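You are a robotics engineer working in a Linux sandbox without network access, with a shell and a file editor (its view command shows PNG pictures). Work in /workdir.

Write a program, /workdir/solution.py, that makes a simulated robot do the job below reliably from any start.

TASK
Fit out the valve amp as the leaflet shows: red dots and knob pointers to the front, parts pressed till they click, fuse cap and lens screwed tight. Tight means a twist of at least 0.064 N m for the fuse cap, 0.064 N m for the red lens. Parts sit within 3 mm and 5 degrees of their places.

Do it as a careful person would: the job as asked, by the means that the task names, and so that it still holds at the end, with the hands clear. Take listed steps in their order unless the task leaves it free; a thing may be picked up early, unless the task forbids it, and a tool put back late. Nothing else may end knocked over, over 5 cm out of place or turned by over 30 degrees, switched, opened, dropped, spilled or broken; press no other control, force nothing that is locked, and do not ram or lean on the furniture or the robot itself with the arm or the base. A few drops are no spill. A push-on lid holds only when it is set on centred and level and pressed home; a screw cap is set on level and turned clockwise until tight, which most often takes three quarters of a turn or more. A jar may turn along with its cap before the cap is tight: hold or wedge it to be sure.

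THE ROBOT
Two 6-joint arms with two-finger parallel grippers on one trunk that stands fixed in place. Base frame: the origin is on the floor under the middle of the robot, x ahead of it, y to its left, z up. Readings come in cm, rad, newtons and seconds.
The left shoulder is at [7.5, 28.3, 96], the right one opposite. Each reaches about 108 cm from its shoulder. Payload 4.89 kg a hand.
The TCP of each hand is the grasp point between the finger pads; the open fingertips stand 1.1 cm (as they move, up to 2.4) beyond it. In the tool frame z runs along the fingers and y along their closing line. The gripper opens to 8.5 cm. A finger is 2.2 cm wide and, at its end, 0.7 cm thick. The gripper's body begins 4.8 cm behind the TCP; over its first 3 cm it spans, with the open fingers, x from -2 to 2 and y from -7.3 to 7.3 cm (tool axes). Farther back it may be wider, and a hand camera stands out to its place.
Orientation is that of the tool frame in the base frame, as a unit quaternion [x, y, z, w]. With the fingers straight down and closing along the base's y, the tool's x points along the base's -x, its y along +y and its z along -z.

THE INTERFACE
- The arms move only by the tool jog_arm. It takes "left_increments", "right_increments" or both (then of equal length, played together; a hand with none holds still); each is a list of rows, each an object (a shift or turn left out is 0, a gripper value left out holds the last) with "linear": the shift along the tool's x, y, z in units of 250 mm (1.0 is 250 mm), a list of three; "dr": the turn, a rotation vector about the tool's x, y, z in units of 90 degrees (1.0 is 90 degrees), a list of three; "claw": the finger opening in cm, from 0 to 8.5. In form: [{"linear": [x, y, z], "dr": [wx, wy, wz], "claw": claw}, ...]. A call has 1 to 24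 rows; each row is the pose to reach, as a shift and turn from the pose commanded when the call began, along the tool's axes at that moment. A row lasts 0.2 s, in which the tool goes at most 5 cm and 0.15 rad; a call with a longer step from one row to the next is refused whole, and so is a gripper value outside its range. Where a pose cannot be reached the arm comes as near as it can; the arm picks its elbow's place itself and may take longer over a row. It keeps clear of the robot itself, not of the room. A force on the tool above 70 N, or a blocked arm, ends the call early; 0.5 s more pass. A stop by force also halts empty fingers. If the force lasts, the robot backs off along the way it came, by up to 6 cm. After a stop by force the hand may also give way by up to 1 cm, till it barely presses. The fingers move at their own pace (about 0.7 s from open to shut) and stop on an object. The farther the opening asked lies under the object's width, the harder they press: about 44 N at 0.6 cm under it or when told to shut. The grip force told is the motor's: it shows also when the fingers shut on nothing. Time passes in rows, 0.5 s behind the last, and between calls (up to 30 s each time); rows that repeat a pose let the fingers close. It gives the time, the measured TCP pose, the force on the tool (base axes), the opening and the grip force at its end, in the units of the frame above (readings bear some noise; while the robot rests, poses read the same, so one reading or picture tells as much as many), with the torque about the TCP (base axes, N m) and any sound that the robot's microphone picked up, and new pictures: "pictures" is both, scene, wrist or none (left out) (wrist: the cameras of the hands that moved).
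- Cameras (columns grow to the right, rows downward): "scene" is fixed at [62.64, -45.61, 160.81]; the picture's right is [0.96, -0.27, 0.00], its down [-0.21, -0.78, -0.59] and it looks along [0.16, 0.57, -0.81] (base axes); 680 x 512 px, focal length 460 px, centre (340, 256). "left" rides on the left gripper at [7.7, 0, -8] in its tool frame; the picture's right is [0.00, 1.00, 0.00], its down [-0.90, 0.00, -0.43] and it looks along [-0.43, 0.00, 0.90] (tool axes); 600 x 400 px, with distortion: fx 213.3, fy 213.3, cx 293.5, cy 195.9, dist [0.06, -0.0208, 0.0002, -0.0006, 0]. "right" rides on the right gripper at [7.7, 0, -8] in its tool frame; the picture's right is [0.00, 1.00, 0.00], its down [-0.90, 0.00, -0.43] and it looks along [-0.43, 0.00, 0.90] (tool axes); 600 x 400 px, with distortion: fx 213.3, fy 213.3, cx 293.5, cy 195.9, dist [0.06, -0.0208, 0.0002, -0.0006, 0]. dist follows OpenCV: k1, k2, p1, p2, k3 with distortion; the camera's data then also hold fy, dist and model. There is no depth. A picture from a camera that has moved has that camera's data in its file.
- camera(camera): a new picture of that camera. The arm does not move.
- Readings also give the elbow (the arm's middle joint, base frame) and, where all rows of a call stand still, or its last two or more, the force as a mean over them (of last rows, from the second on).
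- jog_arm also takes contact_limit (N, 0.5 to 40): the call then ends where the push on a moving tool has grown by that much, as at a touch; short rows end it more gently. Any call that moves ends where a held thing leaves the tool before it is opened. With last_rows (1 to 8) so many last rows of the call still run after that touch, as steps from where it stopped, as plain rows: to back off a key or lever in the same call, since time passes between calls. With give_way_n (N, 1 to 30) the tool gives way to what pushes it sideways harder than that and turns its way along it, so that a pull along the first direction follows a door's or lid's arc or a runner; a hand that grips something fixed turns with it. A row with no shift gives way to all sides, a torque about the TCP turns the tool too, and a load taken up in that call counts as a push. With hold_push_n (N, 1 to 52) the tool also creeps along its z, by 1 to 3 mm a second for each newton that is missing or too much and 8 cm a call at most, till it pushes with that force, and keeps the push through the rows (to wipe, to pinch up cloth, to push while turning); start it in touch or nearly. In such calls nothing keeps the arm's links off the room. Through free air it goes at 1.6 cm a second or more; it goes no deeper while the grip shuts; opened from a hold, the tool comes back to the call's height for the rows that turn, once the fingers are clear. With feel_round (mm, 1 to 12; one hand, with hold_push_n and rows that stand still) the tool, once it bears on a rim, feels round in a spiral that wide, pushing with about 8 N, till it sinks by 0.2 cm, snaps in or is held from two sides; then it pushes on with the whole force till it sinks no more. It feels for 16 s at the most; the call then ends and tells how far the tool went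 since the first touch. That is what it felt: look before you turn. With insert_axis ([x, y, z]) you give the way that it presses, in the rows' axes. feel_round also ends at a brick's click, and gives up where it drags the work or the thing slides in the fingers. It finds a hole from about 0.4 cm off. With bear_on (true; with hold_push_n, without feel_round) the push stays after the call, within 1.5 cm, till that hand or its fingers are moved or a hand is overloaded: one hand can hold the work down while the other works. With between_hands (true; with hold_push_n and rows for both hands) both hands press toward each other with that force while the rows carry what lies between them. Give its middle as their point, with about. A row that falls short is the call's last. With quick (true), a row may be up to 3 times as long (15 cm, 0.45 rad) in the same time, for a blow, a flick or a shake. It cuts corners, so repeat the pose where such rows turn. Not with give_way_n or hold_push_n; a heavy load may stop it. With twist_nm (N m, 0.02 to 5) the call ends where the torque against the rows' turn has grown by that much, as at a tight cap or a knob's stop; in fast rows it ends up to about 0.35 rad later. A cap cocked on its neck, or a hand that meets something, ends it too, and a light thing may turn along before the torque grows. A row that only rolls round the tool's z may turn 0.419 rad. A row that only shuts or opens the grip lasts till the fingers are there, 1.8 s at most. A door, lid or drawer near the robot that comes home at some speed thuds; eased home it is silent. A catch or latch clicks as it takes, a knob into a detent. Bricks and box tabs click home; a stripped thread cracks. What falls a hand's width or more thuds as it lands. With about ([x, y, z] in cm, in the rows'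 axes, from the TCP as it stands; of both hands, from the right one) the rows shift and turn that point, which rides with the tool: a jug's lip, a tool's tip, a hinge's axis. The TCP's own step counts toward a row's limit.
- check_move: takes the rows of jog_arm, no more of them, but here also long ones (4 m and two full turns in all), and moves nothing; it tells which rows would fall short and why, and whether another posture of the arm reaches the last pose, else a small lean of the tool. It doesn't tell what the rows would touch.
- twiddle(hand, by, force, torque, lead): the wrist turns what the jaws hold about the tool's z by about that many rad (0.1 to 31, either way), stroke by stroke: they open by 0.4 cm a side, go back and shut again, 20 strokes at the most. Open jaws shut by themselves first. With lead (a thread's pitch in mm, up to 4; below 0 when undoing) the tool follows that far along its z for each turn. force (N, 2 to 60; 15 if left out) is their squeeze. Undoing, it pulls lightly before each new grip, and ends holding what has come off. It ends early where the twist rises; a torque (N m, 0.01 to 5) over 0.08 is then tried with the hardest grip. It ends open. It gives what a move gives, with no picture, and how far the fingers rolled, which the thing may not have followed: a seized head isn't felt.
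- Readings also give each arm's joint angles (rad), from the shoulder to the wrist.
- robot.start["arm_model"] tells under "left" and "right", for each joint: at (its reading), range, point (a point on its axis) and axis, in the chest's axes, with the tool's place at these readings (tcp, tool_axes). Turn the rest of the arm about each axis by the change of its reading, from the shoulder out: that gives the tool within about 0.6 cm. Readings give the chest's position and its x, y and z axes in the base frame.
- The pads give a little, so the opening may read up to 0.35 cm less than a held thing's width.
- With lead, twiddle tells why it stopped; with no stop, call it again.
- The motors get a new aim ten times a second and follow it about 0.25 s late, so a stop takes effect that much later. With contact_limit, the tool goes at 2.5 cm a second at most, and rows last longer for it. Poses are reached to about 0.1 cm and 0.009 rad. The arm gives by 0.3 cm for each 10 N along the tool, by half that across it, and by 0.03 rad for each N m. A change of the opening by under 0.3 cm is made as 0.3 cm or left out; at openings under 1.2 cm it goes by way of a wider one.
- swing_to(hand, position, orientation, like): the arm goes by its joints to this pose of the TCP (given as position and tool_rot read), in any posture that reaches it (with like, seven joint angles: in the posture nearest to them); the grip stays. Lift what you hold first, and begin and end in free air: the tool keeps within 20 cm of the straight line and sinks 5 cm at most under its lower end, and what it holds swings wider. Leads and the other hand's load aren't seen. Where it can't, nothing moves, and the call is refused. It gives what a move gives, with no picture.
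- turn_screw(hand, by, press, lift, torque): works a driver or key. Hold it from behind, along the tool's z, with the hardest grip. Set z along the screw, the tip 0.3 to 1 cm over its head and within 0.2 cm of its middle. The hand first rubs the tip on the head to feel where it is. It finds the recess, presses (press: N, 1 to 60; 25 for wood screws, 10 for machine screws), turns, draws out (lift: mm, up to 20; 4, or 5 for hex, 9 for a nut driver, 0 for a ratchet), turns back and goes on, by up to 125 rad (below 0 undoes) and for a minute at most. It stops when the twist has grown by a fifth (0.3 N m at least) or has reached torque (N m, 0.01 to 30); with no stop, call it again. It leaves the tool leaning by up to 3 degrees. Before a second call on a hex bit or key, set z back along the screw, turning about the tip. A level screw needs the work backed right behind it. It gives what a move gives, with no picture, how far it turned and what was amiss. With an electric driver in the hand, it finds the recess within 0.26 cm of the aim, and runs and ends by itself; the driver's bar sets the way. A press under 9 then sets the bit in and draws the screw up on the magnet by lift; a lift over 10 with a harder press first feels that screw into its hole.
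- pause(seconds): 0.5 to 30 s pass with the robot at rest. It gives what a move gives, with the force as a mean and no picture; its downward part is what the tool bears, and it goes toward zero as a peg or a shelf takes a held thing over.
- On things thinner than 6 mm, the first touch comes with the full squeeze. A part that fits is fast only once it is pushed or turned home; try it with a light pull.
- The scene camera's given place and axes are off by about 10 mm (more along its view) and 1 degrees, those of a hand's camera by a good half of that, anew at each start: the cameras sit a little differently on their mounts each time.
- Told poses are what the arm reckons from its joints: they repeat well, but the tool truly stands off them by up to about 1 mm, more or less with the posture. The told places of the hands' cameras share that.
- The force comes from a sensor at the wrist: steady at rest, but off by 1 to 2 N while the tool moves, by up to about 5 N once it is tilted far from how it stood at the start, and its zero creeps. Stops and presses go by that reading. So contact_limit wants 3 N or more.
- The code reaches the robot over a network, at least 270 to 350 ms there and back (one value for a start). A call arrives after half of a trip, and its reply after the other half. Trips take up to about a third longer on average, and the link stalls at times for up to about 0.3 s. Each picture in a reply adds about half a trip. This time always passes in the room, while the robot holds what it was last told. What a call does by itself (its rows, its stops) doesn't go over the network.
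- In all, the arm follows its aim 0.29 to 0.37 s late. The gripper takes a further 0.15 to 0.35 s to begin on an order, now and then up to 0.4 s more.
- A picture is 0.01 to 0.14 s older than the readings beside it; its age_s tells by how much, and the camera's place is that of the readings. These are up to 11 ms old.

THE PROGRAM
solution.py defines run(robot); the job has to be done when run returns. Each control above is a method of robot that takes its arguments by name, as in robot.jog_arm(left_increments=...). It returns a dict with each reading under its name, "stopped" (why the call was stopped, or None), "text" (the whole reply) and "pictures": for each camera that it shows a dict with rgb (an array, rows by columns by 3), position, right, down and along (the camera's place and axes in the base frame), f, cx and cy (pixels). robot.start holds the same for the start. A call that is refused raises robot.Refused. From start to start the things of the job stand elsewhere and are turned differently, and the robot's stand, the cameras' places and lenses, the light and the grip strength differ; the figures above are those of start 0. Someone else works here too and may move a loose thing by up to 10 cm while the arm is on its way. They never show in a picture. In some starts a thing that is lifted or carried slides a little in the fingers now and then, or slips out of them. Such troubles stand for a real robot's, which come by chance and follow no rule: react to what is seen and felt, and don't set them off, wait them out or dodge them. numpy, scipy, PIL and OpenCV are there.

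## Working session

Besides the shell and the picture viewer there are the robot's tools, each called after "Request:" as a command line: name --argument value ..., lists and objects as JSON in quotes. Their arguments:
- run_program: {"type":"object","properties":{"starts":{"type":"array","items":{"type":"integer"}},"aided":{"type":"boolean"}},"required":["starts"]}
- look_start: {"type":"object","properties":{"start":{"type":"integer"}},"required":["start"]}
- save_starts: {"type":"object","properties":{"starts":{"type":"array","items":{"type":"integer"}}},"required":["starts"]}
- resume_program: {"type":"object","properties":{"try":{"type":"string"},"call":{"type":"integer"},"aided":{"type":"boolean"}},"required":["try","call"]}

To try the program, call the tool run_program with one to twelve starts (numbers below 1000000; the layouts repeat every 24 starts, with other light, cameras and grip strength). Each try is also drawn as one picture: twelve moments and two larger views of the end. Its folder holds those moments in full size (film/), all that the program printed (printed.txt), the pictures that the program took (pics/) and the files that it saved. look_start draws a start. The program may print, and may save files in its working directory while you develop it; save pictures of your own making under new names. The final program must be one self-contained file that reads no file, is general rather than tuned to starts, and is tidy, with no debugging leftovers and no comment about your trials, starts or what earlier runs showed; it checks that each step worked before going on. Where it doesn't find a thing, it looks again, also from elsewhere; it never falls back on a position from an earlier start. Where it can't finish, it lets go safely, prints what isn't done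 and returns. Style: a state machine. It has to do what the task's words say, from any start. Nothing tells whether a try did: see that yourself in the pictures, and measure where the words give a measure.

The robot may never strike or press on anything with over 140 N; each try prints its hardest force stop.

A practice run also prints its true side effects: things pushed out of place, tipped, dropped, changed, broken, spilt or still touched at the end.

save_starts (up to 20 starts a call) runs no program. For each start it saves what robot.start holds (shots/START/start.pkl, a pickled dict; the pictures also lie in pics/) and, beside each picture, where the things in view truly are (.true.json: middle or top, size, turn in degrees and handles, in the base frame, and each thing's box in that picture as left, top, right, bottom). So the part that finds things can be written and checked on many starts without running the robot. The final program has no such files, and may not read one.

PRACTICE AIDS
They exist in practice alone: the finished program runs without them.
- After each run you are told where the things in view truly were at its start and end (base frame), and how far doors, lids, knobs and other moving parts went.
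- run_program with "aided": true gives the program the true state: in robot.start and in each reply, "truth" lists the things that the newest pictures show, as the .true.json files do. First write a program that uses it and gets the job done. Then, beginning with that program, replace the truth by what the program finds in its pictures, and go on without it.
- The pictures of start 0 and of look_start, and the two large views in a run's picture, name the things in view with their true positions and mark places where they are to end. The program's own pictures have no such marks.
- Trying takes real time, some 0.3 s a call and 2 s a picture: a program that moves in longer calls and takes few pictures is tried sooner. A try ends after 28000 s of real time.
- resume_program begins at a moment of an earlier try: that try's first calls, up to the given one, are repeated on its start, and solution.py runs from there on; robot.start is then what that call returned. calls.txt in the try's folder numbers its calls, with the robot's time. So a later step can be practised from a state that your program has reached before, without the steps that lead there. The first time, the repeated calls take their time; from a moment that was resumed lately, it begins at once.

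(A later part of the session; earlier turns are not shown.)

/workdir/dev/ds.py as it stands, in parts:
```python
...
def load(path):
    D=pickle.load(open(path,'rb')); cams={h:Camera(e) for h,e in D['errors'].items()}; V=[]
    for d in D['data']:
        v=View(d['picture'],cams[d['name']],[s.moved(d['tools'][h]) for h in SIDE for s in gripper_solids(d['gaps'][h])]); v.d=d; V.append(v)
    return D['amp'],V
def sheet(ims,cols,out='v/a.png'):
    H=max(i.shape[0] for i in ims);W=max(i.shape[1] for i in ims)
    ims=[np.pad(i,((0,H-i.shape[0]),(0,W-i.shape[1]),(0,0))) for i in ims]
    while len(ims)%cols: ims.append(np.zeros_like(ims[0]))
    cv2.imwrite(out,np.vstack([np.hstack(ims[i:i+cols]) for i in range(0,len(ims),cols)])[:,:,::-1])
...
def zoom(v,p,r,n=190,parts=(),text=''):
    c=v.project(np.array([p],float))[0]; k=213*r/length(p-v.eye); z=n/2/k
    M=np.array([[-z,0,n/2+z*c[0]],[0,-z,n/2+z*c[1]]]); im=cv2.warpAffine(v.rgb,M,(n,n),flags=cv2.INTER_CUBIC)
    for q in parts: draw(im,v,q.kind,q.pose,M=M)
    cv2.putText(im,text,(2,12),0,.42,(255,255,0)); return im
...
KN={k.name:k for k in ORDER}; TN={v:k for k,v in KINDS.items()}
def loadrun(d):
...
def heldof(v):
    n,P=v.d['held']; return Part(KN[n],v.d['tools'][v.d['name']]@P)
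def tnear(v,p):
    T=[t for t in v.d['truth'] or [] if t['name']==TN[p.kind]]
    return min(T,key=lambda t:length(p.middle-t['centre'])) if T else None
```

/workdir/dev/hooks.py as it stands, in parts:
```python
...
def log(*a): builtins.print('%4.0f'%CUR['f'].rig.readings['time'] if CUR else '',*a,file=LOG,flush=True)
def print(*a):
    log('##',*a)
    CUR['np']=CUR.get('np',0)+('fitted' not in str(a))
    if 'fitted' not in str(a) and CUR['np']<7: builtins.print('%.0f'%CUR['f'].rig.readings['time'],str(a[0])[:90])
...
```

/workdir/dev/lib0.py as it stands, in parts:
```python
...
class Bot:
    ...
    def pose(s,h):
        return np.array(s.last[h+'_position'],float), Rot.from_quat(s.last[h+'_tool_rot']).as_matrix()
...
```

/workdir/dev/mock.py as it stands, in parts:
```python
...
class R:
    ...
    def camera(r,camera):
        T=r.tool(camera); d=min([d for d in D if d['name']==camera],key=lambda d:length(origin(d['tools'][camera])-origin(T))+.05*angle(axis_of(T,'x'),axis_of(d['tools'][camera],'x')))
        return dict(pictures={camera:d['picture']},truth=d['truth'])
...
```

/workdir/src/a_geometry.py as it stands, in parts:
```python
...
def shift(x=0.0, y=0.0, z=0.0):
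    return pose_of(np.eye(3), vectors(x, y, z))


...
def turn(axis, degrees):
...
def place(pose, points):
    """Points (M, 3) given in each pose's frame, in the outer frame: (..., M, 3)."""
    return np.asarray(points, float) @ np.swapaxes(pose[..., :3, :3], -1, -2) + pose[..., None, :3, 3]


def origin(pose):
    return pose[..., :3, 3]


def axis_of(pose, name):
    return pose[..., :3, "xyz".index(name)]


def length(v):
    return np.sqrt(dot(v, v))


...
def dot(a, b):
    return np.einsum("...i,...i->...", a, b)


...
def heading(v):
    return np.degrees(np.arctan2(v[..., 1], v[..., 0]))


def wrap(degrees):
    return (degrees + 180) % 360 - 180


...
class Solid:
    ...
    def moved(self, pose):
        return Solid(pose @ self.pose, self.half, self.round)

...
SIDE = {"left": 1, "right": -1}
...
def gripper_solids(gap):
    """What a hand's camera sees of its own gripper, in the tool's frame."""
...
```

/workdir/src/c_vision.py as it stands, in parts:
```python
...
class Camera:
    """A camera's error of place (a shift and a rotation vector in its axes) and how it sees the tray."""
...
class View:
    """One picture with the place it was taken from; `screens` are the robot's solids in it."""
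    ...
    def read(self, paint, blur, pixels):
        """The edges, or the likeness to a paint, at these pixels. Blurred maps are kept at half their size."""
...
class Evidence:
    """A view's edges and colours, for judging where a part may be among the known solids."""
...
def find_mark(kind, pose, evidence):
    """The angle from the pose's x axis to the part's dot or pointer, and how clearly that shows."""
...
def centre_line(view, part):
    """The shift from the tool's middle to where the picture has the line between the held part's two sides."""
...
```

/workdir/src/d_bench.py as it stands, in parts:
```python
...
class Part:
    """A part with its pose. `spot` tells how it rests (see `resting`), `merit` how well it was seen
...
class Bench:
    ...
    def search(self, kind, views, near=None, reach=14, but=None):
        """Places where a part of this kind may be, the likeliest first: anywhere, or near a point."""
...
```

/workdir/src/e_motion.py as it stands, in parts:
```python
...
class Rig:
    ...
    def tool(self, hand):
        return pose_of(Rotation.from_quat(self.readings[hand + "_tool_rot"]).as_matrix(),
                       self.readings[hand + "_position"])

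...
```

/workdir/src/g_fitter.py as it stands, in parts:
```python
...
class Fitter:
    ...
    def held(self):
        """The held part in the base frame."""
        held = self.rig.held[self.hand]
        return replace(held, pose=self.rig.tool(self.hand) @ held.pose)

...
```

View /workdir/runs/022_start3/film.png

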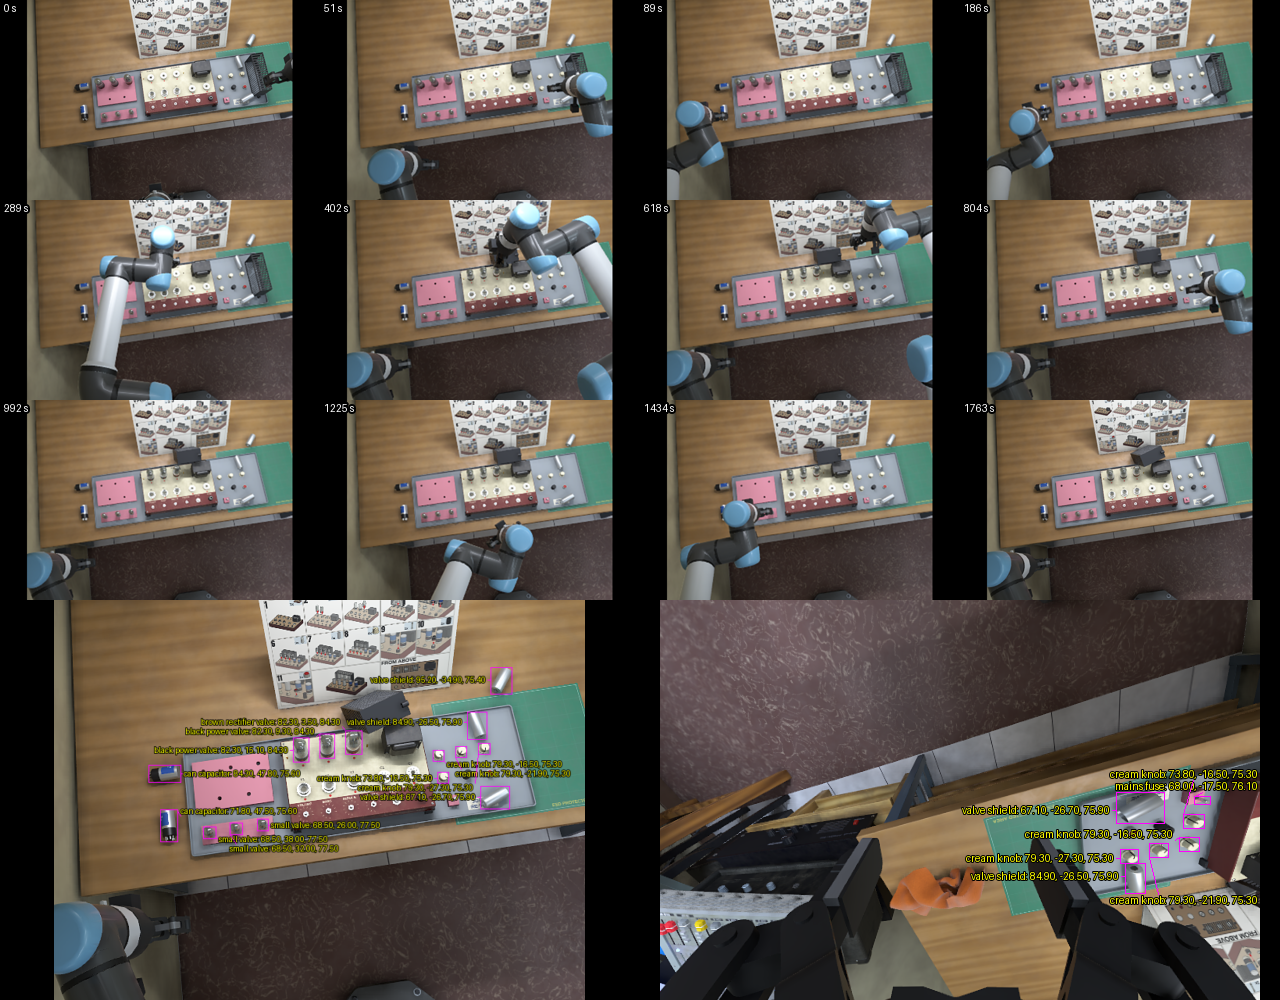

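```bash
cd /workdir && awk '$1>=1080 && $1<=2300' runs/022_start17/log.txt | grep -v "stock\|  amp\|press " | cut -c1-150 | head -90
```

```text
1082    call 4.5 F [-0.8 -0.6 -0.2] M-0.020 gap 2.8 over0.05  the force on the tool change
1086    call F [-0.2 -0.2 -0.3] M-0.020 gap 4.73  thud, thud None
1108   exam l 0 shield [-9. -7. 90.  1.  0.  0.] m0.34 ERR[ -7.01 -19.27  -1.25] tilt0
1108 ## the shield is no longer where it was
1136   exam l 0 shield [  1.7 -12.4   0.    0.    0.    0. ] m0.22 ERR[-12.48  13.55   7.26] tilt90
1148   exam l 0 shield [  4.5 -11.4   0.    2.    0.    0. ] m0.21 ERR[-9.73 14.56 13.64] tilt90
1186   exam l 0 shield [  3.2  -7.9 168.7   1.    0.2  -3.2] m0.27 ERR[  5.21 -20.19   4.93] tilt0
1263   exam l 0 shield [ 22.9   4.2 252.1   1.   -0.   -2.7] m0.31 ERR[24.85 -8.08 -7.36] tilt0
1348   exam l 0 shield [ 21.8  -7.9 101.5   1.   -0.   -0.3] m0.30 ERR[ 7.55 18.04  0.05] tilt90
1379   exam r 3 shield [ 14.2 -25.8 270.3   1.    0.    2.4] m0.44 ERR[-0.01  0.09  0.09] tilt90
1379   plan 3.2 right tilt90 lean26 tip2.9 w 5.8 -> [ -9.5 -34.  270.    1.    0.    0. ]
1403   held ERR[-0.04  0.05  0.1 ] tilt88
1410    call 4.5 F [0.1 0.1 1.7] M0.000 gap 5.8 over0.03  the force on the tool change
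1428   exam r 3 shield [ -9.4 -34.  269.6   1.    0.    1.3] m0.33 ERR[0.12 0.07 0.08] tilt90
1428   plan 10.0 right tilt38 lean53 tip2.7 w 2.9 -> None
1445    call 7 F [ 1.3 -0.1  0.8] M-0.040 gap 4.73   the force on the tool change
1447 ## pick: touched something at the shield
1463   exam r 3 shield [ -9.4 -34.  269.6   1.    0.    0.9] m0.34 ERR[0.09 0.04 0.12] tilt90
1463   plan 9.9 right tilt38 lean53 tip3.6 w 2.9 -> None
1480    call 7 F [-0.1  0.  -0.3] M-0.090 gap 4.73   the force on the tool change
1482 ## pick: touched something at the shield
1498   exam r 3 shield [ -9.4 -34.  269.1   1.    0.    0.7] m0.36 ERR[0.1  0.04 0.12] tilt90
1498   plan 2.2 right tilt90 lean1 tip2.9 w 5.8 -> [ -7.5 -37.  180.    1.    0.    0. ]
1527   held ERR[-0.05 -0.08  0.07] tilt89
1534    call 4.5 F [-0.9  0.9  1.7] M0.000 gap 5.8 over0.07  the force on the tool change
1554   exam r 3 shield [ -7.3 -36.4 180.4   1.   -0.    3.1] m0.32 ERR[0.18 0.08 0.05] tilt90
1554   plan 11.0 left tilt45 lean48 tip3.6 w 2.9 -> None
1580    call 7 F [1.1 1.  2.7] M-0.130 gap 4.73   the force on the tool change
1582 ## pick: touched something at the shield
1606   exam r 3 shield [ -7.3 -36.4 179.8   1.   -0.    3.3] m0.33 ERR[0.19 0.09 0.05] tilt90
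1606   plan 11.0 left tilt38 lean55 tip2.7 w 2.9 -> None
1632    call 7 F [1.8 2.5 2.2] M-0.190 gap 4.73   the force on the tool change
1635 ## pick: touched something at the shield
1659   exam r 3 shield [ -7.3 -36.4 180.    1.   -0.    3.2] m0.35 ERR[0.2  0.09 0.06] tilt90
1659   plan 1.9 right tilt90 lean3 tip2.9 w 5.8 -> [ -9.5 -34.  270.    1.    0.    0. ]
1694    call F [-0.4  0.1  2.1] M0.000 gap 5.04 over5.20  the held thing left the tool
1694 ## carry: the right arm did not get through: stopped in row 7 (right hand): the held thing left the tool; the commanded pose is now the measured 
1696 ## the shield is no longer where it was
1730   exam r 0 shield [ -9.6 -30.2  10.1   1.   -0.1   1.9] m0.03 ERR[-1.29  3.11  0.23] tilt90
1865   exam r 0 shield [-10.6 -27.   90.8   1.   -0.    2.4] m0.22 ERR[-2.31  6.28  0.04] tilt90
1885   exam l 0 shield [ 10.6 -10.5 195.6   0.   -0.   13.2] m0.22 ERR[ 12.61 -22.83  -5.42] tilt0
1912   exam r 3 shield [ -8.1 -33.4 199.7   1.    0.1   4.1] m0.24 ERR[ 0.15 -0.03  0.14] tilt90
1912   plan 10.0 right tilt38 lean56 tip3.3 w 2.9 -> None
1947   held ERR[ 0.08  0.21 -0.13] tilt6
1955    call 4.5 F [ 0.2  1.5 -0.7] M-0.080 gap 2.77 over1.20  the force on the tool change
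1989 ## shield fitted
2055   exam l 0 shield [22.1 -8.  96.2  1.  -0.   0.6] m0.30 ERR[ 24.06 -14.56  -7.34] tilt0
2234   exam l 0 shield [22.5 -8.1 89.2  1.   0.2  0.7] m0.29 ERR[ 24.5  -14.68  -7.16] tilt0
```

```bash
cd /workdir && awk '$1>=980 && $1<=1110' runs/022_start17/log.txt | grep -v "  amp\|press " | cut -c1-150 | tail -22; echo; grep -h "plan" runs/022_start*/log.txt runs/021_start*/log.txt | grep -v None | awk '{$1="";print}' | cut -c1-100 | sort | awk '{print}' | wc -l; cat dev/ds.py
```

```text
 985   held ERR[ 0.21  0.26 -0.06] tilt4
 993    call 4.5 F [-0.1  1.4  0.3] M-0.120 gap 2.77 over1.10  the force on the tool change
1027 ## shield fitted
1047   exam r 3 shield [ 16.  -33.8  89.3   1.    0.    0.3] m0.47 ERR[-0.07 -0.02  0.11] tilt90
1047   plan 18.5 right tilt105 lean21 tip3.9 w 2.9 -> [-9. -7. 90.  1.  0.  0.]
1075   held ERR[-0.02 -0.05  0.02] tilt90
1082    call 4.5 F [-0.8 -0.6 -0.2] M-0.020 gap 2.8 over0.05  the force on the tool change
1086    call F [-0.2 -0.2 -0.3] M-0.020 gap 4.73  thud, thud None
1108   exam l 0 shield [-9. -7. 90.  1.  0.  0.] m0.34 ERR[ -7.01 -19.27  -1.25] tilt0
1108 ## the shield is no longer where it was

84
import glob,pickle,sys,time,re
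for f in sorted(glob.glob('/workdir/src/[a-g]*.py')): exec(compile(open(f).read(),f,'exec'))
def load(path):
    D=pickle.load(open(path,'rb')); cams={h:Camera(e) for h,e in D['errors'].items()}; V=[]
    for d in D['data']:
        v=View(d['picture'],cams[d['name']],[s.moved(d['tools'][h]) for h in SIDE for s in gripper_solids(d['gaps'][h])]); v.d=d; V.append(v)
    return D['amp'],V
def sheet(ims,cols,out='v/a.png'):
    H=max(i.shape[0] for i in ims);W=max(i.shape[1] for i in ims)
    ims=[np.pad(i,((0,H-i.shape[0]),(0,W-i.shape[1]),(0,0))) for i in ims]
    while len(ims)%cols: ims.append(np.zeros_like(ims[0]))
    cv2.imwrite(out,np.vstack([np.hstack(ims[i:i+cols]) for i in range(0,len(ims),cols)])[:,:,::-1])
SETS=[f'/workdir/runs/012_start{s}/survey.pkl' for s in (25,7,8,10,12,13,14,40,41,18,20,22)]
def oldview(n,R='runs/005_start0/'):
    d=pickle.load(open(R+n+'.pkl','rb')); c=pickle.load(open('dev/cal0.pkl','rb'))[0]['L' if d['hand']=='left' else 'R']
    v=View(d,Camera(c)); v.d=d; return v
def rect(v,T,w,z0,z1,res=.025,r=0):
    a=axis_of(T,'z'); F=aimed(origin(T),a,v.eye-origin(T))
    U,Z=np.meshgrid(np.arange(-w,w,res),np.arange(z1,z0,-res))
    X=np.sqrt(np.maximum(r*r-U*U,0))
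    return sample(v.rgb,v.project(place(F,vectors(X,U,Z).reshape(-1,3)).reshape(U.shape+(3,))),cv2.INTER_CUBIC)
def ticks(im,w,z0,z1,res=.025):
    im=np.ascontiguousarray((255*(im/255.)**.7).astype(np.uint8))
    for z in np.arange(np.ceil(z0),z1,.5):
        r=int(round((z1-z)/res)); im[r:r+1,:6]=(255,255,0); im[r:r+1,::10]=(255,255,0)
        if z%1==0: cv2.putText(im,str(int(z)),(7,r+4),0,.35,(255,255,0))
    for a in np.arange(-2,2.1,.5):
        c=int(round((a+w)/res)); 
        if 0<=c<im.shape[1]: im[::10,c]=(0,255,255)
    return im
KINDS={'black power valve':POWER_VALVE,'brown rectifier valve':RECTIFIER,'can capacitor':CAPACITOR,'small valve':SMALL_VALVE,'valve shield':SHIELD,'cream knob':KNOB,'mains fuse':FUSE,'fuse cap':FUSE_CAP,'red lens':LENS}
def statics(amp): return [s.moved(amp) for s in AMP_SOLIDS+TRAY_SOLIDS]
def loadg(f):
    amp,V=load(f)
    for h in SIDE:
        W=[v for v in V[:19] if v.d['name']==h]; W[0].camera.grey=tray_grey(W,amp,statics(amp))
    return amp,V
def truths(V):
    T={}
    for v in V:
        for t in v.d['truth'] or []: T.setdefault((t['name'],tuple(t['centre'])),t)
    return list(T.values())
def draw(im,v,kind,pose,col=(0,255,0),M=None):
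    p,s,f,pa=kind.samples(pose[None],v.eye); e=(pa=='edge')&f[0]
    a=v.project(p[0,e]-.3*s[0,e]); b=v.project(p[0,e]+.3*s[0,e])
    if M is not None: a=a@M[:,:2].T+M[:,2]; b=b@M[:,:2].T+M[:,2]
    for x,y in zip(a,b): cv2.line(im,tuple((x*8).astype(int)),tuple((y*8).astype(int)),col,1,cv2.LINE_AA,3)
def zoom(v,p,r,n=190,parts=(),text=''):
    c=v.project(np.array([p],float))[0]; k=213*r/length(p-v.eye); z=n/2/k
    M=np.array([[-z,0,n/2+z*c[0]],[0,-z,n/2+z*c[1]]]); im=cv2.warpAffine(v.rgb,M,(n,n),flags=cv2.INTER_CUBIC)
    for q in parts: draw(im,v,q.kind,q.pose,M=M)
    cv2.putText(im,text,(2,12),0,.42,(255,255,0)); return im
KINDS['cage']=KINDS['valve guard']=CAGE
def scene(f):
    amp,V=loadg(f); l,o=pickle.load(open('/workdir/dev/gt.pkl','rb'))[f]; b=Bench(); b.amp=amp; b.leaflet=Solid(*l)
    b.loose=[Part(KINDS[n],P,spot_of(KINDS[n],inverse(amp)@P,t),m) for n,P,m,t,c in o if m>.25]
    for p,x in zip(b.loose,[x for x in o if x[2]>.25]): p.true=x[4]
    return b,V

def spot_of(kind,P,t):
    c=place(P,[kind.height/2*UP])[0]; st=LYING if t>20 else IN_HOLE if any(length(c[:2]-h[:2])<.6 for h in np.reshape(kind.holes,(-1,3))) else UPRIGHT
    s=np.array([c[0],c[1],heading(axis_of(P,'z' if t>20 else 'x')),st,0,0]); Q=resting(kind,[s])[0]
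    s[4]=c[2]-place(Q,[kind.height/2*UP])[0,2]; s[5]=angle(axis_of(P,'z'),UP)-angle(axis_of(Q,'z'),UP); return s
KN={k.name:k for k in ORDER}; TN={v:k for k,v in KINDS.items()}
def loadrun(d):
    D=pickle.load(open(f'/workdir/runs/{d}/shots.pkl','rb')); cams={h:Camera(e,D['greys'][h]) for h,e in D['errors'].items()}; V=[]
    for x in D['data']:
        p=dict(x['picture']); p['rgb']=cv2.imdecode(p['rgb'],1)
        v=View(p,cams[x['name']],[s.moved(x['tools'][h]) for h in SIDE for s in gripper_solids(x['gaps'][h])],x['tools'].get(x['name'])); v.d=x; V.append(v)
    S=[v for v in V if v.d['name']!='scene'][:16]
    for h in SIDE:
        W=[v for v in S if v.d['name']==h]
        if W: cams[h].grey=tray_grey(W,D['amp'],statics(D['amp']))
    return D,V
def heldof(v):
    n,P=v.d['held']; return Part(KN[n],v.d['tools'][v.d['name']]@P)
def tnear(v,p):
    T=[t for t in v.d['truth'] or [] if t['name']==TN[p.kind]]
    return min(T,key=lambda t:length(p.middle-t['centre'])) if T else None
```

```bash
cd /workdir && grep -h -A2 "plan.*w 2.9 " runs/022_start*/log.txt runs/021_start*/log.txt runs/020_start*/log.txt | grep -v "^--" | awk '/plan/{if(p)print p, s; p=$3" "$4" "$5" "$6" "$7" "($11=="None"?"seat":"set"); s="ok"; next} /touched/{s="TOUCH"} /call 7/{s="TOUCH"} END{print p,s}' | sort -k3,3 -k4,4 | awk '{printf "%s | ", $0; if(NR%3==0)print ""}'
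```

```text
1.2 left tilt0 lean0 tip5.2 seat ok | 1.2 left tilt0 lean0 tip5.2 seat ok | 1.2 left tilt0 lean0 tip5.2 seat ok | 
1.2 right tilt0 lean0 tip5.2 seat ok | 1.3 left tilt0 lean0 tip5.2 seat ok | 1.3 left tilt0 lean0 tip5.2 seat ok | 
1.3 left tilt0 lean0 tip5.2 seat ok | 1.3 left tilt0 lean0 tip5.2 seat ok | 1.3 left tilt0 lean0 tip5.2 seat ok | 
1.3 left tilt0 lean0 tip5.2 seat ok | 1.3 left tilt0 lean0 tip5.2 seat ok | 1.3 left tilt0 lean0 tip5.2 seat ok | 
1.3 right tilt0 lean0 tip5.2 seat ok | 1.4 left tilt0 lean0 tip2.4 seat ok | 1.4 left tilt0 lean0 tip2.4 seat ok | 
1.4 left tilt0 lean0 tip2.4 seat ok | 1.4 left tilt0 lean0 tip2.4 seat ok | 1.4 left tilt0 lean0 tip2.4 seat ok | 
1.4 left tilt0 lean0 tip2.4 seat ok | 1.4 left tilt0 lean0 tip5.2 seat ok | 1.4 left tilt0 lean0 tip5.2 seat ok | 
1.4 left tilt0 lean0 tip5.2 seat ok | 1.4 left tilt0 lean0 tip5.2 seat ok | 1.4 left tilt0 lean0 tip5.2 seat ok | 
1.4 left tilt0 lean0 tip5.2 seat ok | 1.4 left tilt0 lean0 tip5.2 seat ok | 1.4 left tilt0 lean0 tip5.2 seat ok | 
1.4 left tilt0 lean0 tip5.2 seat ok | 1.4 left tilt0 lean0 tip5.2 seat ok | 1.4 left tilt0 lean0 tip5.2 seat ok | 
1.4 left tilt0 lean0 tip5.2 seat ok | 1.4 left tilt0 lean0 tip5.2 seat ok | 1.4 left tilt0 lean0 tip5.2 seat ok | 
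1.4 left tilt0 lean0 tip5.2 seat ok | 1.4 left tilt0 lean0 tip5.2 seat ok | 1.4 left tilt0 lean0 tip5.2 seat ok | 
1.4 right tilt0 lean0 tip3.3 seat ok | 1.5 left tilt0 lean0 tip2.4 seat ok | 1.5 left tilt0 lean0 tip5.2 seat ok | 
1.5 left tilt0 lean0 tip5.2 seat ok | 1.6 left tilt0 lean0 tip5.2 seat ok | 1.6 left tilt0 lean0 tip5.2 seat ok | 
1.7 left tilt0 lean0 tip5.2 seat ok | 1.7 left tilt0 lean0 tip5.2 seat ok | 2.2 left tilt0 lean0 tip5.2 seat ok | 
2.5 left tilt0 lean0 tip1.5 seat ok | 1.4 left tilt0 lean1 tip2.4 seat ok | 1.4 left tilt0 lean3 tip2.4 seat ok | 
1.4 left tilt0 lean4 tip2.4 seat ok | 1.4 left tilt0 lean4 tip2.4 seat ok | 1.4 left tilt0 lean4 tip2.4 seat ok | 
15.6 right tilt105 lean15 tip3.9 set ok | 16.1 right tilt105 lean15 tip2.2 set ok | 15.6 right tilt105 lean16 tip1.3 set ok | 
18.5 right tilt105 lean21 tip3.9 set ok | 2.2 left tilt15 lean15 tip5.2 seat ok | 4.7 left tilt30 lean30 tip3.5 seat ok | 
8.2 right tilt30 lean59 tip3.3 seat ok | 8.2 right tilt30 lean60 tip3.3 seat ok | 8.3 right tilt30 lean60 tip2.4 seat ok | 
8.8 right tilt30 lean61 tip1.5 seat ok | 8.8 right tilt30 lean62 tip2.7 seat ok | 6.9 right tilt38 lean38 tip3.6 seat ok | 
10.1 right tilt38 lean51 tip1.8 seat TOUCH | 9.6 right tilt38 lean51 tip3.3 seat ok | 9.7 right tilt38 lean51 tip3.6 seat TOUCH | 
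9.1 right tilt38 lean52 tip3.3 seat ok | 9.5 right tilt38 lean52 tip3.6 seat TOUCH | 9.7 left tilt38 lean52 tip3.6 seat ok | 
9.7 right tilt38 lean52 tip3.6 seat ok | 10.0 right tilt38 lean53 tip2.7 seat TOUCH | 10.2 right tilt38 lean53 tip2.7 seat TOUCH | 
9.9 right tilt38 lean53 tip3.6 seat TOUCH | 9.9 right tilt38 lean54 tip0.9 seat ok | 11.0 left tilt38 lean55 tip2.7 seat TOUCH | 
10.0 right tilt38 lean56 tip3.3 seat ok | 10.0 right tilt38 lean57 tip2.4 seat ok | 10.6 left tilt45 lean43 tip2.7 seat ok | 
10.1 left tilt45 lean45 tip2.7 seat TOUCH | 10.2 right tilt45 lean45 tip0.7 seat ok | 10.3 left tilt45 lean45 tip3.6 seat ok | 
10.3 right tilt45 lean45 tip3.6 seat TOUCH | 10.5 right tilt45 lean45 tip2.7 seat ok | 10.5 right tilt45 lean45 tip3.4 seat ok | 
10.6 right tilt45 lean45 tip2.7 seat TOUCH | 11.2 right tilt45 lean45 tip4.5 seat ok | 9.4 left tilt45 lean45 tip1.6 seat ok | 
9.8 right tilt45 lean45 tip0.7 seat ok | 9.9 left tilt45 lean45 tip3.6 seat TOUCH | 9.9 right tilt45 lean45 tip3.6 seat TOUCH | 
9.1 left tilt45 lean46 tip2.5 seat ok | 9.1 right tilt45 lean46 tip2.5 seat ok | 10.3 right tilt45 lean47 tip1.6 seat ok | 
10.3 right tilt45 lean47 tip2.5 seat ok | 10.4 left tilt45 lean47 tip3.6 seat ok | 10.5 right tilt45 lean47 tip2.7 seat TOUCH | 
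9.5 right tilt45 lean47 tip2.5 seat ok | 11.0 left tilt45 lean48 tip3.6 seat TOUCH | 12.1 right tilt45 lean50 tip1.0 seat ok | 
12.5 right tilt60 lean29 tip1.7 set ok | 13.0 left tilt60 lean29 tip1.9 set ok | 11.2 left tilt60 lean30 tip2.6 set ok | 
11.3 right tilt60 lean30 tip2.6 set ok | 12.4 right tilt60 lean30 tip4.4 set ok | 12.7 right tilt60 lean30 tip4.4 set ok | 
13.3 right tilt60 lean30 tip1.7 set ok | 13.3 right tilt60 lean30 tip5.2 set ok | 11.7 right tilt60 lean31 tip2.6 set ok | 
12.4 right tilt60 lean31 tip1.7 set ok | 12.5 right tilt60 lean31 tip2.6 set ok | 13.3 right tilt60 lean31 tip4.5 set ok | 
12.9 left tilt60 lean32 tip4.5 set ok | 13.7 right tilt60 lean32 tip3.7 set ok | 14.8 right tilt60 lean32 tip4.5 set ok | 
13.2 left tilt60 lean33 tip4.5 set ok | 13.3 right tilt60 lean33 tip4.5 set ok | 14.0 left tilt60 lean33 tip2.8 set TOUCH | 
14.0 left tilt60 lean33 tip2.8 set ok | 13.6 right tilt60 lean34 tip1.9 set ok | 13.3 right tilt60 lean36 tip1.9 set ok | 
14.2 left tilt60 lean36 tip1.9 set ok | 14.7 right tilt90 lean0 tip2.0 set ok | 14.8 right tilt90 lean0 tip1.1 set ok | 
14.9 right tilt90 lean0 tip1.1 set ok | 15.7 left tilt90 lean0 tip4.7 set ok | 16.1 left tilt90 lean0 tip2.9 set ok | 
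14.2 right tilt90 lean1 tip1.1 set ok | 14.8 right tilt90 lean1 tip1.1 set ok | 14.9 right tilt90 lean1 tip1.1 set ok | 
15.9 left tilt90 lean1 tip1.1 set ok | 14.6 left tilt90 lean15 tip4.7 set ok | 15.0 left tilt90 lean15 tip3.8 set ok | 
15.7 left tilt90 lean15 tip4.7 set ok | 16.0 right tilt90 lean15 tip3.8 set ok | 13.8 left tilt90 lean2 tip1.1 set ok | 
15.9 left tilt90 lean2 tip2.9 set ok | 13.4 left tilt90 lean3 tip1.1 set ok | 14.0 left tilt90 lean3 tip4.7 set ok | 
14.1 left tilt90 lean4 tip2.0 set ok | 14.5 left tilt90 lean4 tip2.0 set ok | 2.0 right tilt91 lean0 tip1.7 set ok | 
```

```bash
cd /workdir && f(){ awk -v a=$2 -v b=$3 '$1>=a && $1<=b' runs/022_start$1/log.txt | grep -v "  amp\|stock" | cut -c1-150; echo; }; grep -n "knob fitted" runs/022_start7/log.txt | head -5; f 21 330 375; f 6 480 720
```

```text
179:1985 ## knob fitted
187:2042 ## knob fitted
195:2122 ## knob fitted
207:2204 ## knob fitted
 337   exam l 2 cage [ -0. -36.   0.   0.  -0.   0.] m0.47 
 337   plan 2.9 left tilt15 lean15 tip6.1 w 5.2 -> None
 374   held 

 493    call 8 4 F [-2.9 -7.5  8.8] M0.030 gap 3.2 over0.48  None h: [0.61, 0.05, -0.41]
 494   held mark [3.63 0.78] ERR[ 0.01 -0.12 -0.03] tilt9 yaw-0.0
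 498   held mark [0.27 0.89] ERR[ 0.02 -0.13 -0.04] tilt9 yaw0.4
 513    press 14@0.45 18@0.39 22@0.26 25@0.16 28@-0.02 22@-0.67 8@-0.67 
 526    call 4.5 F [ 0.1 -0.3  1. ] M0.000 gap 0.0   the force on the tool change
 548    press 8@89.69 13@89.68 18@89.68 26@89.67 31@89.66 39@89.68 45@89.68 52@89.67 55@89.67 57@89.67 1@89.74 
 559 ## press_on_top: the capacitor does not click home
 570 ## the capacitor has slid in the fingers
 570   held ERR[-0.06 -0.16 -1.83] tilt16 yaw-10.4
 579    call 4.5 F [-0.2 -0.2  0.5] M0.000 gap 3.16 over-1.04  the force on the tool change
 579   FELT 0 ERR[ 0.19  0.24 -0.81] tilt30
 594   exam l 2 capacitor [ -1.4  22.5 232.    1.   -0.   -3. ] m0.31 ERR[ 0.03 -0.29 -0.12] tilt90
 594   plan 12.0 left tilt60 lean27 tip5.5 w 3.2 -> [  0.  25. 180.   3.   0.   0.]
 625   held ERR[ 0.07 -0.07  0.16] tilt2 yaw168.8
 632    call 4.5 F [-0.6 -0.5 -0.9] M-0.040 gap 3.16 over1.24  the force on the tool change
 640    hemmed -3@1.47 1@1.42 1@1.42 -3@1.25 False
 646    call 8 4 F [-1.2 -0.3 -1.2] M0.010 gap 3.16 over0.27  it sank and bears again, or  h: [0.05, 0.02, -1.02]
 647    call 4.5 F [-0.8 -0.1 -2. ] M0.000 gap 3.16 over0.26  the force on the tool change
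 662   exam l 2 capacitor [  0.2  25.  180.    3.    0.    0. ] m0.29 ERR[ 0.09 -0.12 -0.07] tilt0 yaw3.0
 662   mark 2 ERR[ 0.09 -0.12 -0.07] tilt0 yaw1.1
 662   plan 1.4 left tilt0 lean0 tip3.5 w 3.2 -> None
 685   held mark [-1.96  0.85] ERR[ 0.08 -0.04 -0.12] tilt0 yaw-0.2
 693    call 4.5 F [ 0.9  0.2 -1. ] M0.000 gap 3.2 over0.71  the force on the tool change
 699    press 5@0.73 6@0.69 -1@0.77 
 700   held mark [-0.05  0.79] ERR[ 0.07 -0.11 -0.14] tilt0 yaw-0.1
 715    press 5@0.73 8@0.53 13@0.49 19@0.40 23@0.34 22@-0.16 -0@-0.16 click
 719 ## capacitor fitted
```

```bash
cd /workdir && f(){ awk -v a=$2 -v b=$3 '$1>=a && $1<=b' runs/022_start$1/log.txt | grep -v "  amp\|stock" | cut -c1-150; echo; }; f 21 270 322; f 6 720 830;  f 7 2122 2204; f 5 440 560
```

```text
 270    press 6@0.04 13@0.03 18@0.02 24@-0.08 1@-0.08 click
 274 ## power valve fitted
 283   exam l 2 rectifier [  7.  22. 180.   3.   0.   0.] m0.34 ERR[-0.   -0.02  0.05] tilt0 yaw-15.0
 283   mark 2 ERR[-0.   -0.02  0.05] tilt0 yaw0.9
 283   plan 1.6 left tilt0 lean0 tip5.2 w 3.56 -> None
 304   held mark [2.76 0.47] ERR[-0.09  0.09  0.02] tilt0 yaw3.9
 312    call 4.5 F [1.1 0.5 1. ] M0.030 gap 3.51 over0.14  the force on the tool change
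 313   held mark [0.46 0.35] ERR[-0.12  0.07  0.04] tilt1 yaw4.6

 738   exam l 3 capacitor [  6.8  45.1 330.2   1.   -0.1   1.6] m0.31 ERR[ 0.13 -0.   -0.2 ] tilt90
 738   plan 13.6 left tilt60 lean35 tip4.8 w 3.2 -> [  0.  25. 180.   3.   0.   0.]
 767   held ERR[ 0.18 -0.03 -0.04] tilt1 yaw-89.7
 771    call 4.5 F [-0.9 -0.7 -3. ] M-0.040 gap 3.16 over1.03  the force on the tool change
 780    hemmed -3@1.22 1@1.23 1@1.20 -3@1.02 False
 788    call 8 4 F [-2.2  0.5 -2. ] M-0.060 gap 3.16 over0.16  it sank and bears again, or  : [0.32, -0.11, -0.07]
 789    call 4.5 F [-0.4 -0.4 -2. ] M-0.050 gap 3.16 over0.15  the force on the tool change
 804   exam l 2 capacitor [  0.2  24.9 180.    3.    0.    0. ] m0.27 ERR[ 0.15 -0.07 -0.08] tilt0 yaw89.0
 821   mark 5 ERR[ 0.15 -0.07 -0.08] tilt0 yaw4.8
 821   plan 1.3 left tilt0 lean0 tip4.4 w 3.2 -> None

2122 ## knob fitted
2134   exam r 2 knob [  2.7 -20.    0.    0.   -0.    0. ] m0.50 ERR[-0.08  0.02  0.02] tilt0 yaw150.0
2139   mark 3 ERR[-0.08  0.02  0.02] tilt0 yaw2.7
2139   plan 3.7 right tilt0 lean0 tip0.5 w 2.0 -> None
2161   held mark [-7.04  0.16] ERR[-0.27  0.08 -0.16] tilt0 yaw-3.9
2168    call 4.5 F [-0.7  0.7  1.5] M0.030 gap 1.96 over0.86  the force on the tool change
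2175    press 5@0.83 5@0.81 7@0.76 1@0.75 
2183    hemmed 0@0.96 1@0.97 0@0.96 0@0.76 False
2189    call 8 4 F [0.9 1.  1.9] M0.020 gap 1.96 over-0.08  it sank and bears again, or  h: [-0.08, -0.07, 0.0]
2191    call 4.5 F [0.1 0.7 1.5] M0.020 gap 1.96 over-0.08  the force on the tool change
2192   held mark [-0.03  0.19] ERR[-0.26  0.01 -0.17] tilt1 yaw-4.7
2200    press 7@-0.09 14@-0.10 19@-0.18 1@-0.18 click
2204 ## knob fitted

 460 ## the capacitor has slid in the fingers
 460   held ERR[ 0.38  0.23 -0.08] tilt1 yaw-96.2
 467    call 4.5 F [-0.5  2.9 -0.2] M-0.310 gap 3.16 over1.02  the force on the tool change
 475    hemmed -1@1.22 3@1.19 3@1.24 -1@1.03 False
 492    call 8 4 F [1.5 1.9 7.6] M-0.340 gap 3.16 over0.97  None : [-0.06, 0.05, -0.08]
 492 ## enter: the capacitor catches on something
 496 ## the capacitor has slid in the fingers
 496   held ERR[ 0.33  0.18 -0.04] tilt0 yaw-98.3
 500 ## the capacitor has slid in the fingers
 500   held ERR[0.39 0.23 0.02] tilt4 yaw-98.2
 508    call 4.5 F [-1.   2.8  0.1] M-0.310 gap 3.16 over1.03  the force on the tool change
 516    hemmed -1@1.16 3@1.24 3@1.21 -1@1.03 False
 533    call 8 4 F [1.4 3.  7.5] M-0.290 gap 3.16 over0.95  None h: [-0.09, 0.0, -0.09]
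 533 ## enter: the capacitor catches on something
 537 ## the capacitor has slid in the fingers
 537   held ERR[ 0.66  0.35 -0.19] tilt1 yaw-99.8
 541 ## the capacitor has slid in the fingers
 541   held ERR[ 0.44  0.23 -0.1 ] tilt5 yaw-99.8
 549    call 4.5 F [-0.5  3.3  0.8] M-0.380 gap 3.16 over1.00  the force on the tool change
 557    hemmed -1@1.21 3@1.18 3@1.13 -1@1.02 False
```

```bash
cd /workdir && cat > dev/yaws.py <<'E'
import glob,re,sys,numpy as np,collections
R=collections.defaultdict(list)
for f in sorted(sum([glob.glob(f'runs/{p}_start*/log.txt') for p in sys.argv[1:]],[])):
    rest=None;held=[];tilt=None
    for l in open(f):
        m=re.search(r' mark (\d) .*yaw(-?[\d.]+)',l)
        if m: rest=float(m[2]);n=int(m[1]);held=[]
        m=re.search(r'plan \S+ (\w+) tilt(\d+)',l)
        if m: hand,tilt=m[1][0],int(m[2]); held=[]
        m=re.search(r'held mark \[ *(\S+) +(\S+) *\].*yaw(-?[\d.]+)',l)
        if m: held.append((float(m[1]),float(m[2].strip(']')),float(m[3])))
        m=re.search(r'## (.*) fitted',l)
        if m and held: R[m[1]].append((f.split('/')[1][2:],hand,tilt,n,rest,held)); held=[]
for k,v in R.items():
    rest=np.array([x[4] for x in v]); pre=np.array([x[5][0][2]-x[5][0][0] for x in v]); h1=np.array([x[5][0][2] for x in v]); h2=np.array([x[5][-1][2] for x in v])
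    s=lambda a:'%.1f±%.1f(max %.1f)'%(a.mean(),a.std(),abs(a).max())
    print(k,len(v),'rest',s(rest),'pre',s(pre),'first',s(h1),'last',s(h2),'mix',s((pre+h1+h2)/3))
    for x,p in zip(v,pre):
        if abs(x[5][-1][2])>2.4 or abs(p)>4: print('   ',*x[:5],'pre%.1f'%p,x[5])
E
python dev/yaws.py 019 020 021 022
```

```text
power valve 38 rest 0.4±0.6(max 2.1) pre 0.6±2.0(max 8.1) first -0.2±0.6(max 1.3) last -0.1±0.8(max 2.0) mix 0.1±0.8(max 2.3)
    0_start0 l 0 2 -0.7 pre-6.8 [(6.94, 0.49, 0.1), (0.06, 0.41, -0.3)]
    2_start1 l 0 2 0.9 pre6.1 [(-6.52, 0.42, -0.4), (0.7, 0.43, 0.8)]
    2_start3 l 0 2 1.1 pre8.1 [(-9.18, 0.43, -1.1), (0.61, 0.45, -0.2)]
rectifier 19 rest 0.3±0.7(max 1.3) pre 0.4±0.9(max 1.9) first 0.1±1.6(max 3.9) last 0.1±1.9(max 4.6) mix 0.2±1.4(max 3.2)
    0_start5 l 0 2 -0.2 pre0.2 [(-2.85, 0.49, -2.6), (0.21, 0.44, -2.8)]
    1_start21 l 0 3 0.9 pre1.3 [(1.27, 0.24, 2.6), (0.53, 0.3, 2.7)]
    2_start21 l 0 2 0.9 pre1.1 [(2.76, 0.47, 3.9), (0.46, 0.35, 4.6)]
    2_start5 l 0 2 -1.1 pre-1.8 [(-1.03, 0.54, -2.8), (-1.04, 0.46, -3.9)]
capacitor 30 rest 1.7±1.9(max 5.9) pre 2.2±2.5(max 8.0) first 0.0±0.8(max 2.2) last 0.0±0.9(max 2.4) mix 0.8±1.0(max 2.5)
    0_start0 l 0 4 -3.7 pre-4.1 [(3.69, 0.67, -0.4), (0.19, 0.59, 0.2)]
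    0_start5 l 0 2 0.5 pre6.0 [(-6.81, 0.4, -0.8), (-0.76, 0.44, -0.9)]
    1_start22 l 0 5 3.3 pre4.2 [(-2.89, 0.81, 1.3), (0.3, 0.63, 1.4)]
    2_start17 l 0 5 2.4 pre6.2 [(-5.62, 0.5, 0.6), (-0.4, 0.46, 0.8)]
    2_start2 l 0 5 3.3 pre8.0 [(-8.42, 0.64, -0.4), (-0.92, 0.31, 0.5), (-1.41, 0.26, -0.6), (0.27, 0.32, -0.7)]
    2_start5 l 0 5 5.9 pre5.9 [(-8.09, 0.47, -2.2), (-0.54, 0.49, -2.4)]
    2_start6 l 0 5 4.8 pre5.2 [(-5.06, 0.66, 0.1), (-0.52, 0.72, -0.5)]
small valve 45 rest -0.8±2.1(max 6.6) pre -0.6±4.0(max 15.0) first 0.3±1.2(max 3.3) last 0.2±1.3(max 3.0) mix -0.0±1.6(max 7.1)
    0_start0 l 0 2 0.2 pre15.0 [(-11.83, 0.6, 3.2), (0.01, 0.68, 3.0)]
    0_start5 l 0 2 -0.2 pre-0.1 [(-1.86, 0.71, -2.0), (-0.45, 0.64, -2.5)]
    1_start12 l 0 7 -3.9 pre-4.7 [(4.47, 0.7, -0.2), (0.37, 0.69, 0.1)]
    2_start1 l 0 2 4.2 pre4.8 [(-2.77, 0.62, 2.0), (0.29, 0.65, 2.3)]
    2_start1 l 0 2 -6.6 pre-5.9 [(7.53, 0.66, 1.6), (-0.76, 0.63, 0.2)]
    2_start14 l 0 2 -6.5 pre-8.1 [(8.14, 1.02, 0.0), (-0.19, 0.78, 0.3)]
    2_start2 l 0 2 -6.4 pre-10.0 [(8.72, 0.7, -1.3), (0.27, 0.85, -0.6)]
    2_start21 l 0 2 -1.5 pre-9.1 [(10.63, 0.7, 1.5), (-0.12, 0.66, 0.8)]
    2_start21 l 0 2 -1.6 pre-1.8 [(5.09, 0.98, 3.3), (-0.28, 0.89, 2.9)]
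    2_start5 l 0 2 0.9 pre9.9 [(-10.76, 0.75, -0.9), (-1.07, 0.73, -1.3), (-0.62, 0.71, -2.5)]
    2_start5 l 0 2 -2.8 pre-4.0 [(2.13, 0.94, -1.9), (-0.66, 0.84, -2.5)]
knob 48 rest -0.3±1.8(max 5.9) pre 0.1±1.8(max 6.0) first -0.7±1.3(max 3.9) last -0.6±1.3(max 4.7) mix -0.4±0.9(max 3.0)
    0_start0 r 0 2 -5.9 pre-6.0 [(4.35, 0.39, -1.7), (-0.19, 0.4, -1.2)]
    0_start0 r 0 7 2.1 pre2.2 [(-4.89, 0.43, -2.7), (0.41, 0.38, -2.9)]
    2_start2 r 0 2 -5.2 pre-4.4 [(4.68, 0.4, 0.3), (-2.68, 0.39, -0.6), (-0.0, 0.4, -0.4)]
    2_start5 l 0 2 0.5 pre0.9 [(-4.24, 0.37, -3.3), (0.73, 0.44, -3.2)]
    2_start7 r 0 3 2.7 pre3.1 [(-7.04, 0.16, -3.9), (-0.03, 0.19, -4.7)]
```

```bash
cd /workdir && cat > dev/marks.py <<'E'
exec(open('dev/ds.py').read())
import os
OUT=[]
for d in sorted(glob.glob('runs/02[0-2]_start*')):
    if not os.path.exists(d+'/shots.pkl'): continue
    D,V=loadrun(d.split('/')[1])
    for v in V:
        x=v.d
        if x['held'] and x['state'] in('line_up','square_up') and KN[x['held'][0]].mark:
            p=heldof(v); t=tnear(v,p)
            if not t or t['tilt']>12 or length(p.middle-t['centre'])>1.5: continue
            seat=D['amp']@shift(*min(p.kind.seats,key=lambda s:length((place(D['amp'],[s])[0]-p.middle)[:2])))
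            if length((origin(seat)-p.middle)[:2])>1.5: continue
            OUT.append(dict(run=d[5:],pic=x['picture'],name=x['name'],err=D['errors'][x['name']],grey=v.camera.grey,tools=x['tools'],gaps=x['gaps'],held=x['held'],t=t,state=x['state'],time=x['time']))
pickle.dump(OUT,open('dev/marks.pkl','wb')); print(len(OUT))
K=[o for o in OUT if o['held'][0]=='knob']
a=np.array([wrap(o['t']['yaw']+90-heading(axis_of(o['tools'][o['name']],'x'))) for o in K]); print(np.sort(a).round(1)[::3])
E
python dev/marks.py
```

```text
360
[-164.  -163.8  161.8  162.6  162.9  162.9  163.1  163.3  163.5  163.6
  163.6  163.7  164.   164.1  164.2  164.3  164.6  164.7  164.7  164.8
  164.9  165.1  165.1  165.2  165.3  165.5  165.7  165.8  166.1  166.6
  167.1  167.6  170.3]
```

```bash
cd /workdir && cat > dev/markeval.py <<'E'
exec(open('dev/ds.py').read())
M=[]
for o in pickle.load(open('dev/marks.pkl','rb')):
    def mk(o=o):
        p=dict(o['pic']); p['rgb']=cv2.imdecode(p['rgb'],1)
        v=View(p,Camera(o['err'],o['grey']),[s.moved(o['tools'][h]) for h in SIDE for s in gripper_solids(o['gaps'][h])],o['tools'][o['name']]); v.d=o
        return v,Part(KN[o['held'][0]],v.tool@o['held'][1])
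    M.append((o,mk))
def yerr(o,p,deg): return wrap(heading(axis_of(p.pose@turn('z',deg),'x'))-o['t']['yaw']+90)
E
cat > /tmp/a.py <<'E'
exec(open('dev/markeval.py').read())
ims=[]
for kind in ('rectifier','knob'):
    R=[]
    for o,mk in M:
        if o['held'][0]!=kind: continue
        v,p=mk(); c=centre_line(v,p); deg,cl=find_mark(p.kind,shift(*c)@p.pose,[Evidence(v,[])]); d0=find_mark(p.kind,p.pose,[Evidence(v,[])])[0]
        R.append((abs(yerr(o,p,deg)),o['run'],o['state'],yerr(o,p,deg),yerr(o,p,d0),dot(c,axis_of(v.tool,'y')),cl,mk))
    R.sort(key=lambda r:-r[0])
    print(kind,np.std([r[3] for r in R]),np.std([r[4] for r in R]))
    for r in R[:4]+R[-1:]:
        print(r[1:3],np.round(r[3:7],2)); v,p=r[-1]()
        q=place(p.pose,[(0,0,2.5 if kind=='rectifier' else 1)])[0]
        ims.append(cv2.flip(zoom(v,q,2.8 if kind=='rectifier' else 1.9,250),-1))
sheet(ims,5)
E
python /tmp/a.py
```

```text
rectifier 1.8729220794991994 1.1035428319433127
('022_start21', 'square_up') [5.69 2.87 0.07 0.3 ]
('022_start5', 'square_up') [-3.96 -1.71 -0.06  0.38]
('022_start21', 'line_up') [3.78 0.06 0.09 0.4 ]
('020_start5', 'line_up') [-2.96  0.44 -0.09  0.43]
('022_start14', 'square_up') [-0.04  0.57 -0.02  0.34]
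knob 1.2594701157316295 2.8759045372122864
('022_start7', 'square_up') [-4.4   2.38 -0.09  0.17]
('022_start7', 'line_up') [-3.9   4.11 -0.1   0.15]
('022_start5', 'line_up') [-3.33 -3.25 -0.    0.37]
('022_start5', 'square_up') [-3.24 -5.29  0.03  0.43]
('022_start6', 'square_up') [-0.03  1.68 -0.03  0.45]
```

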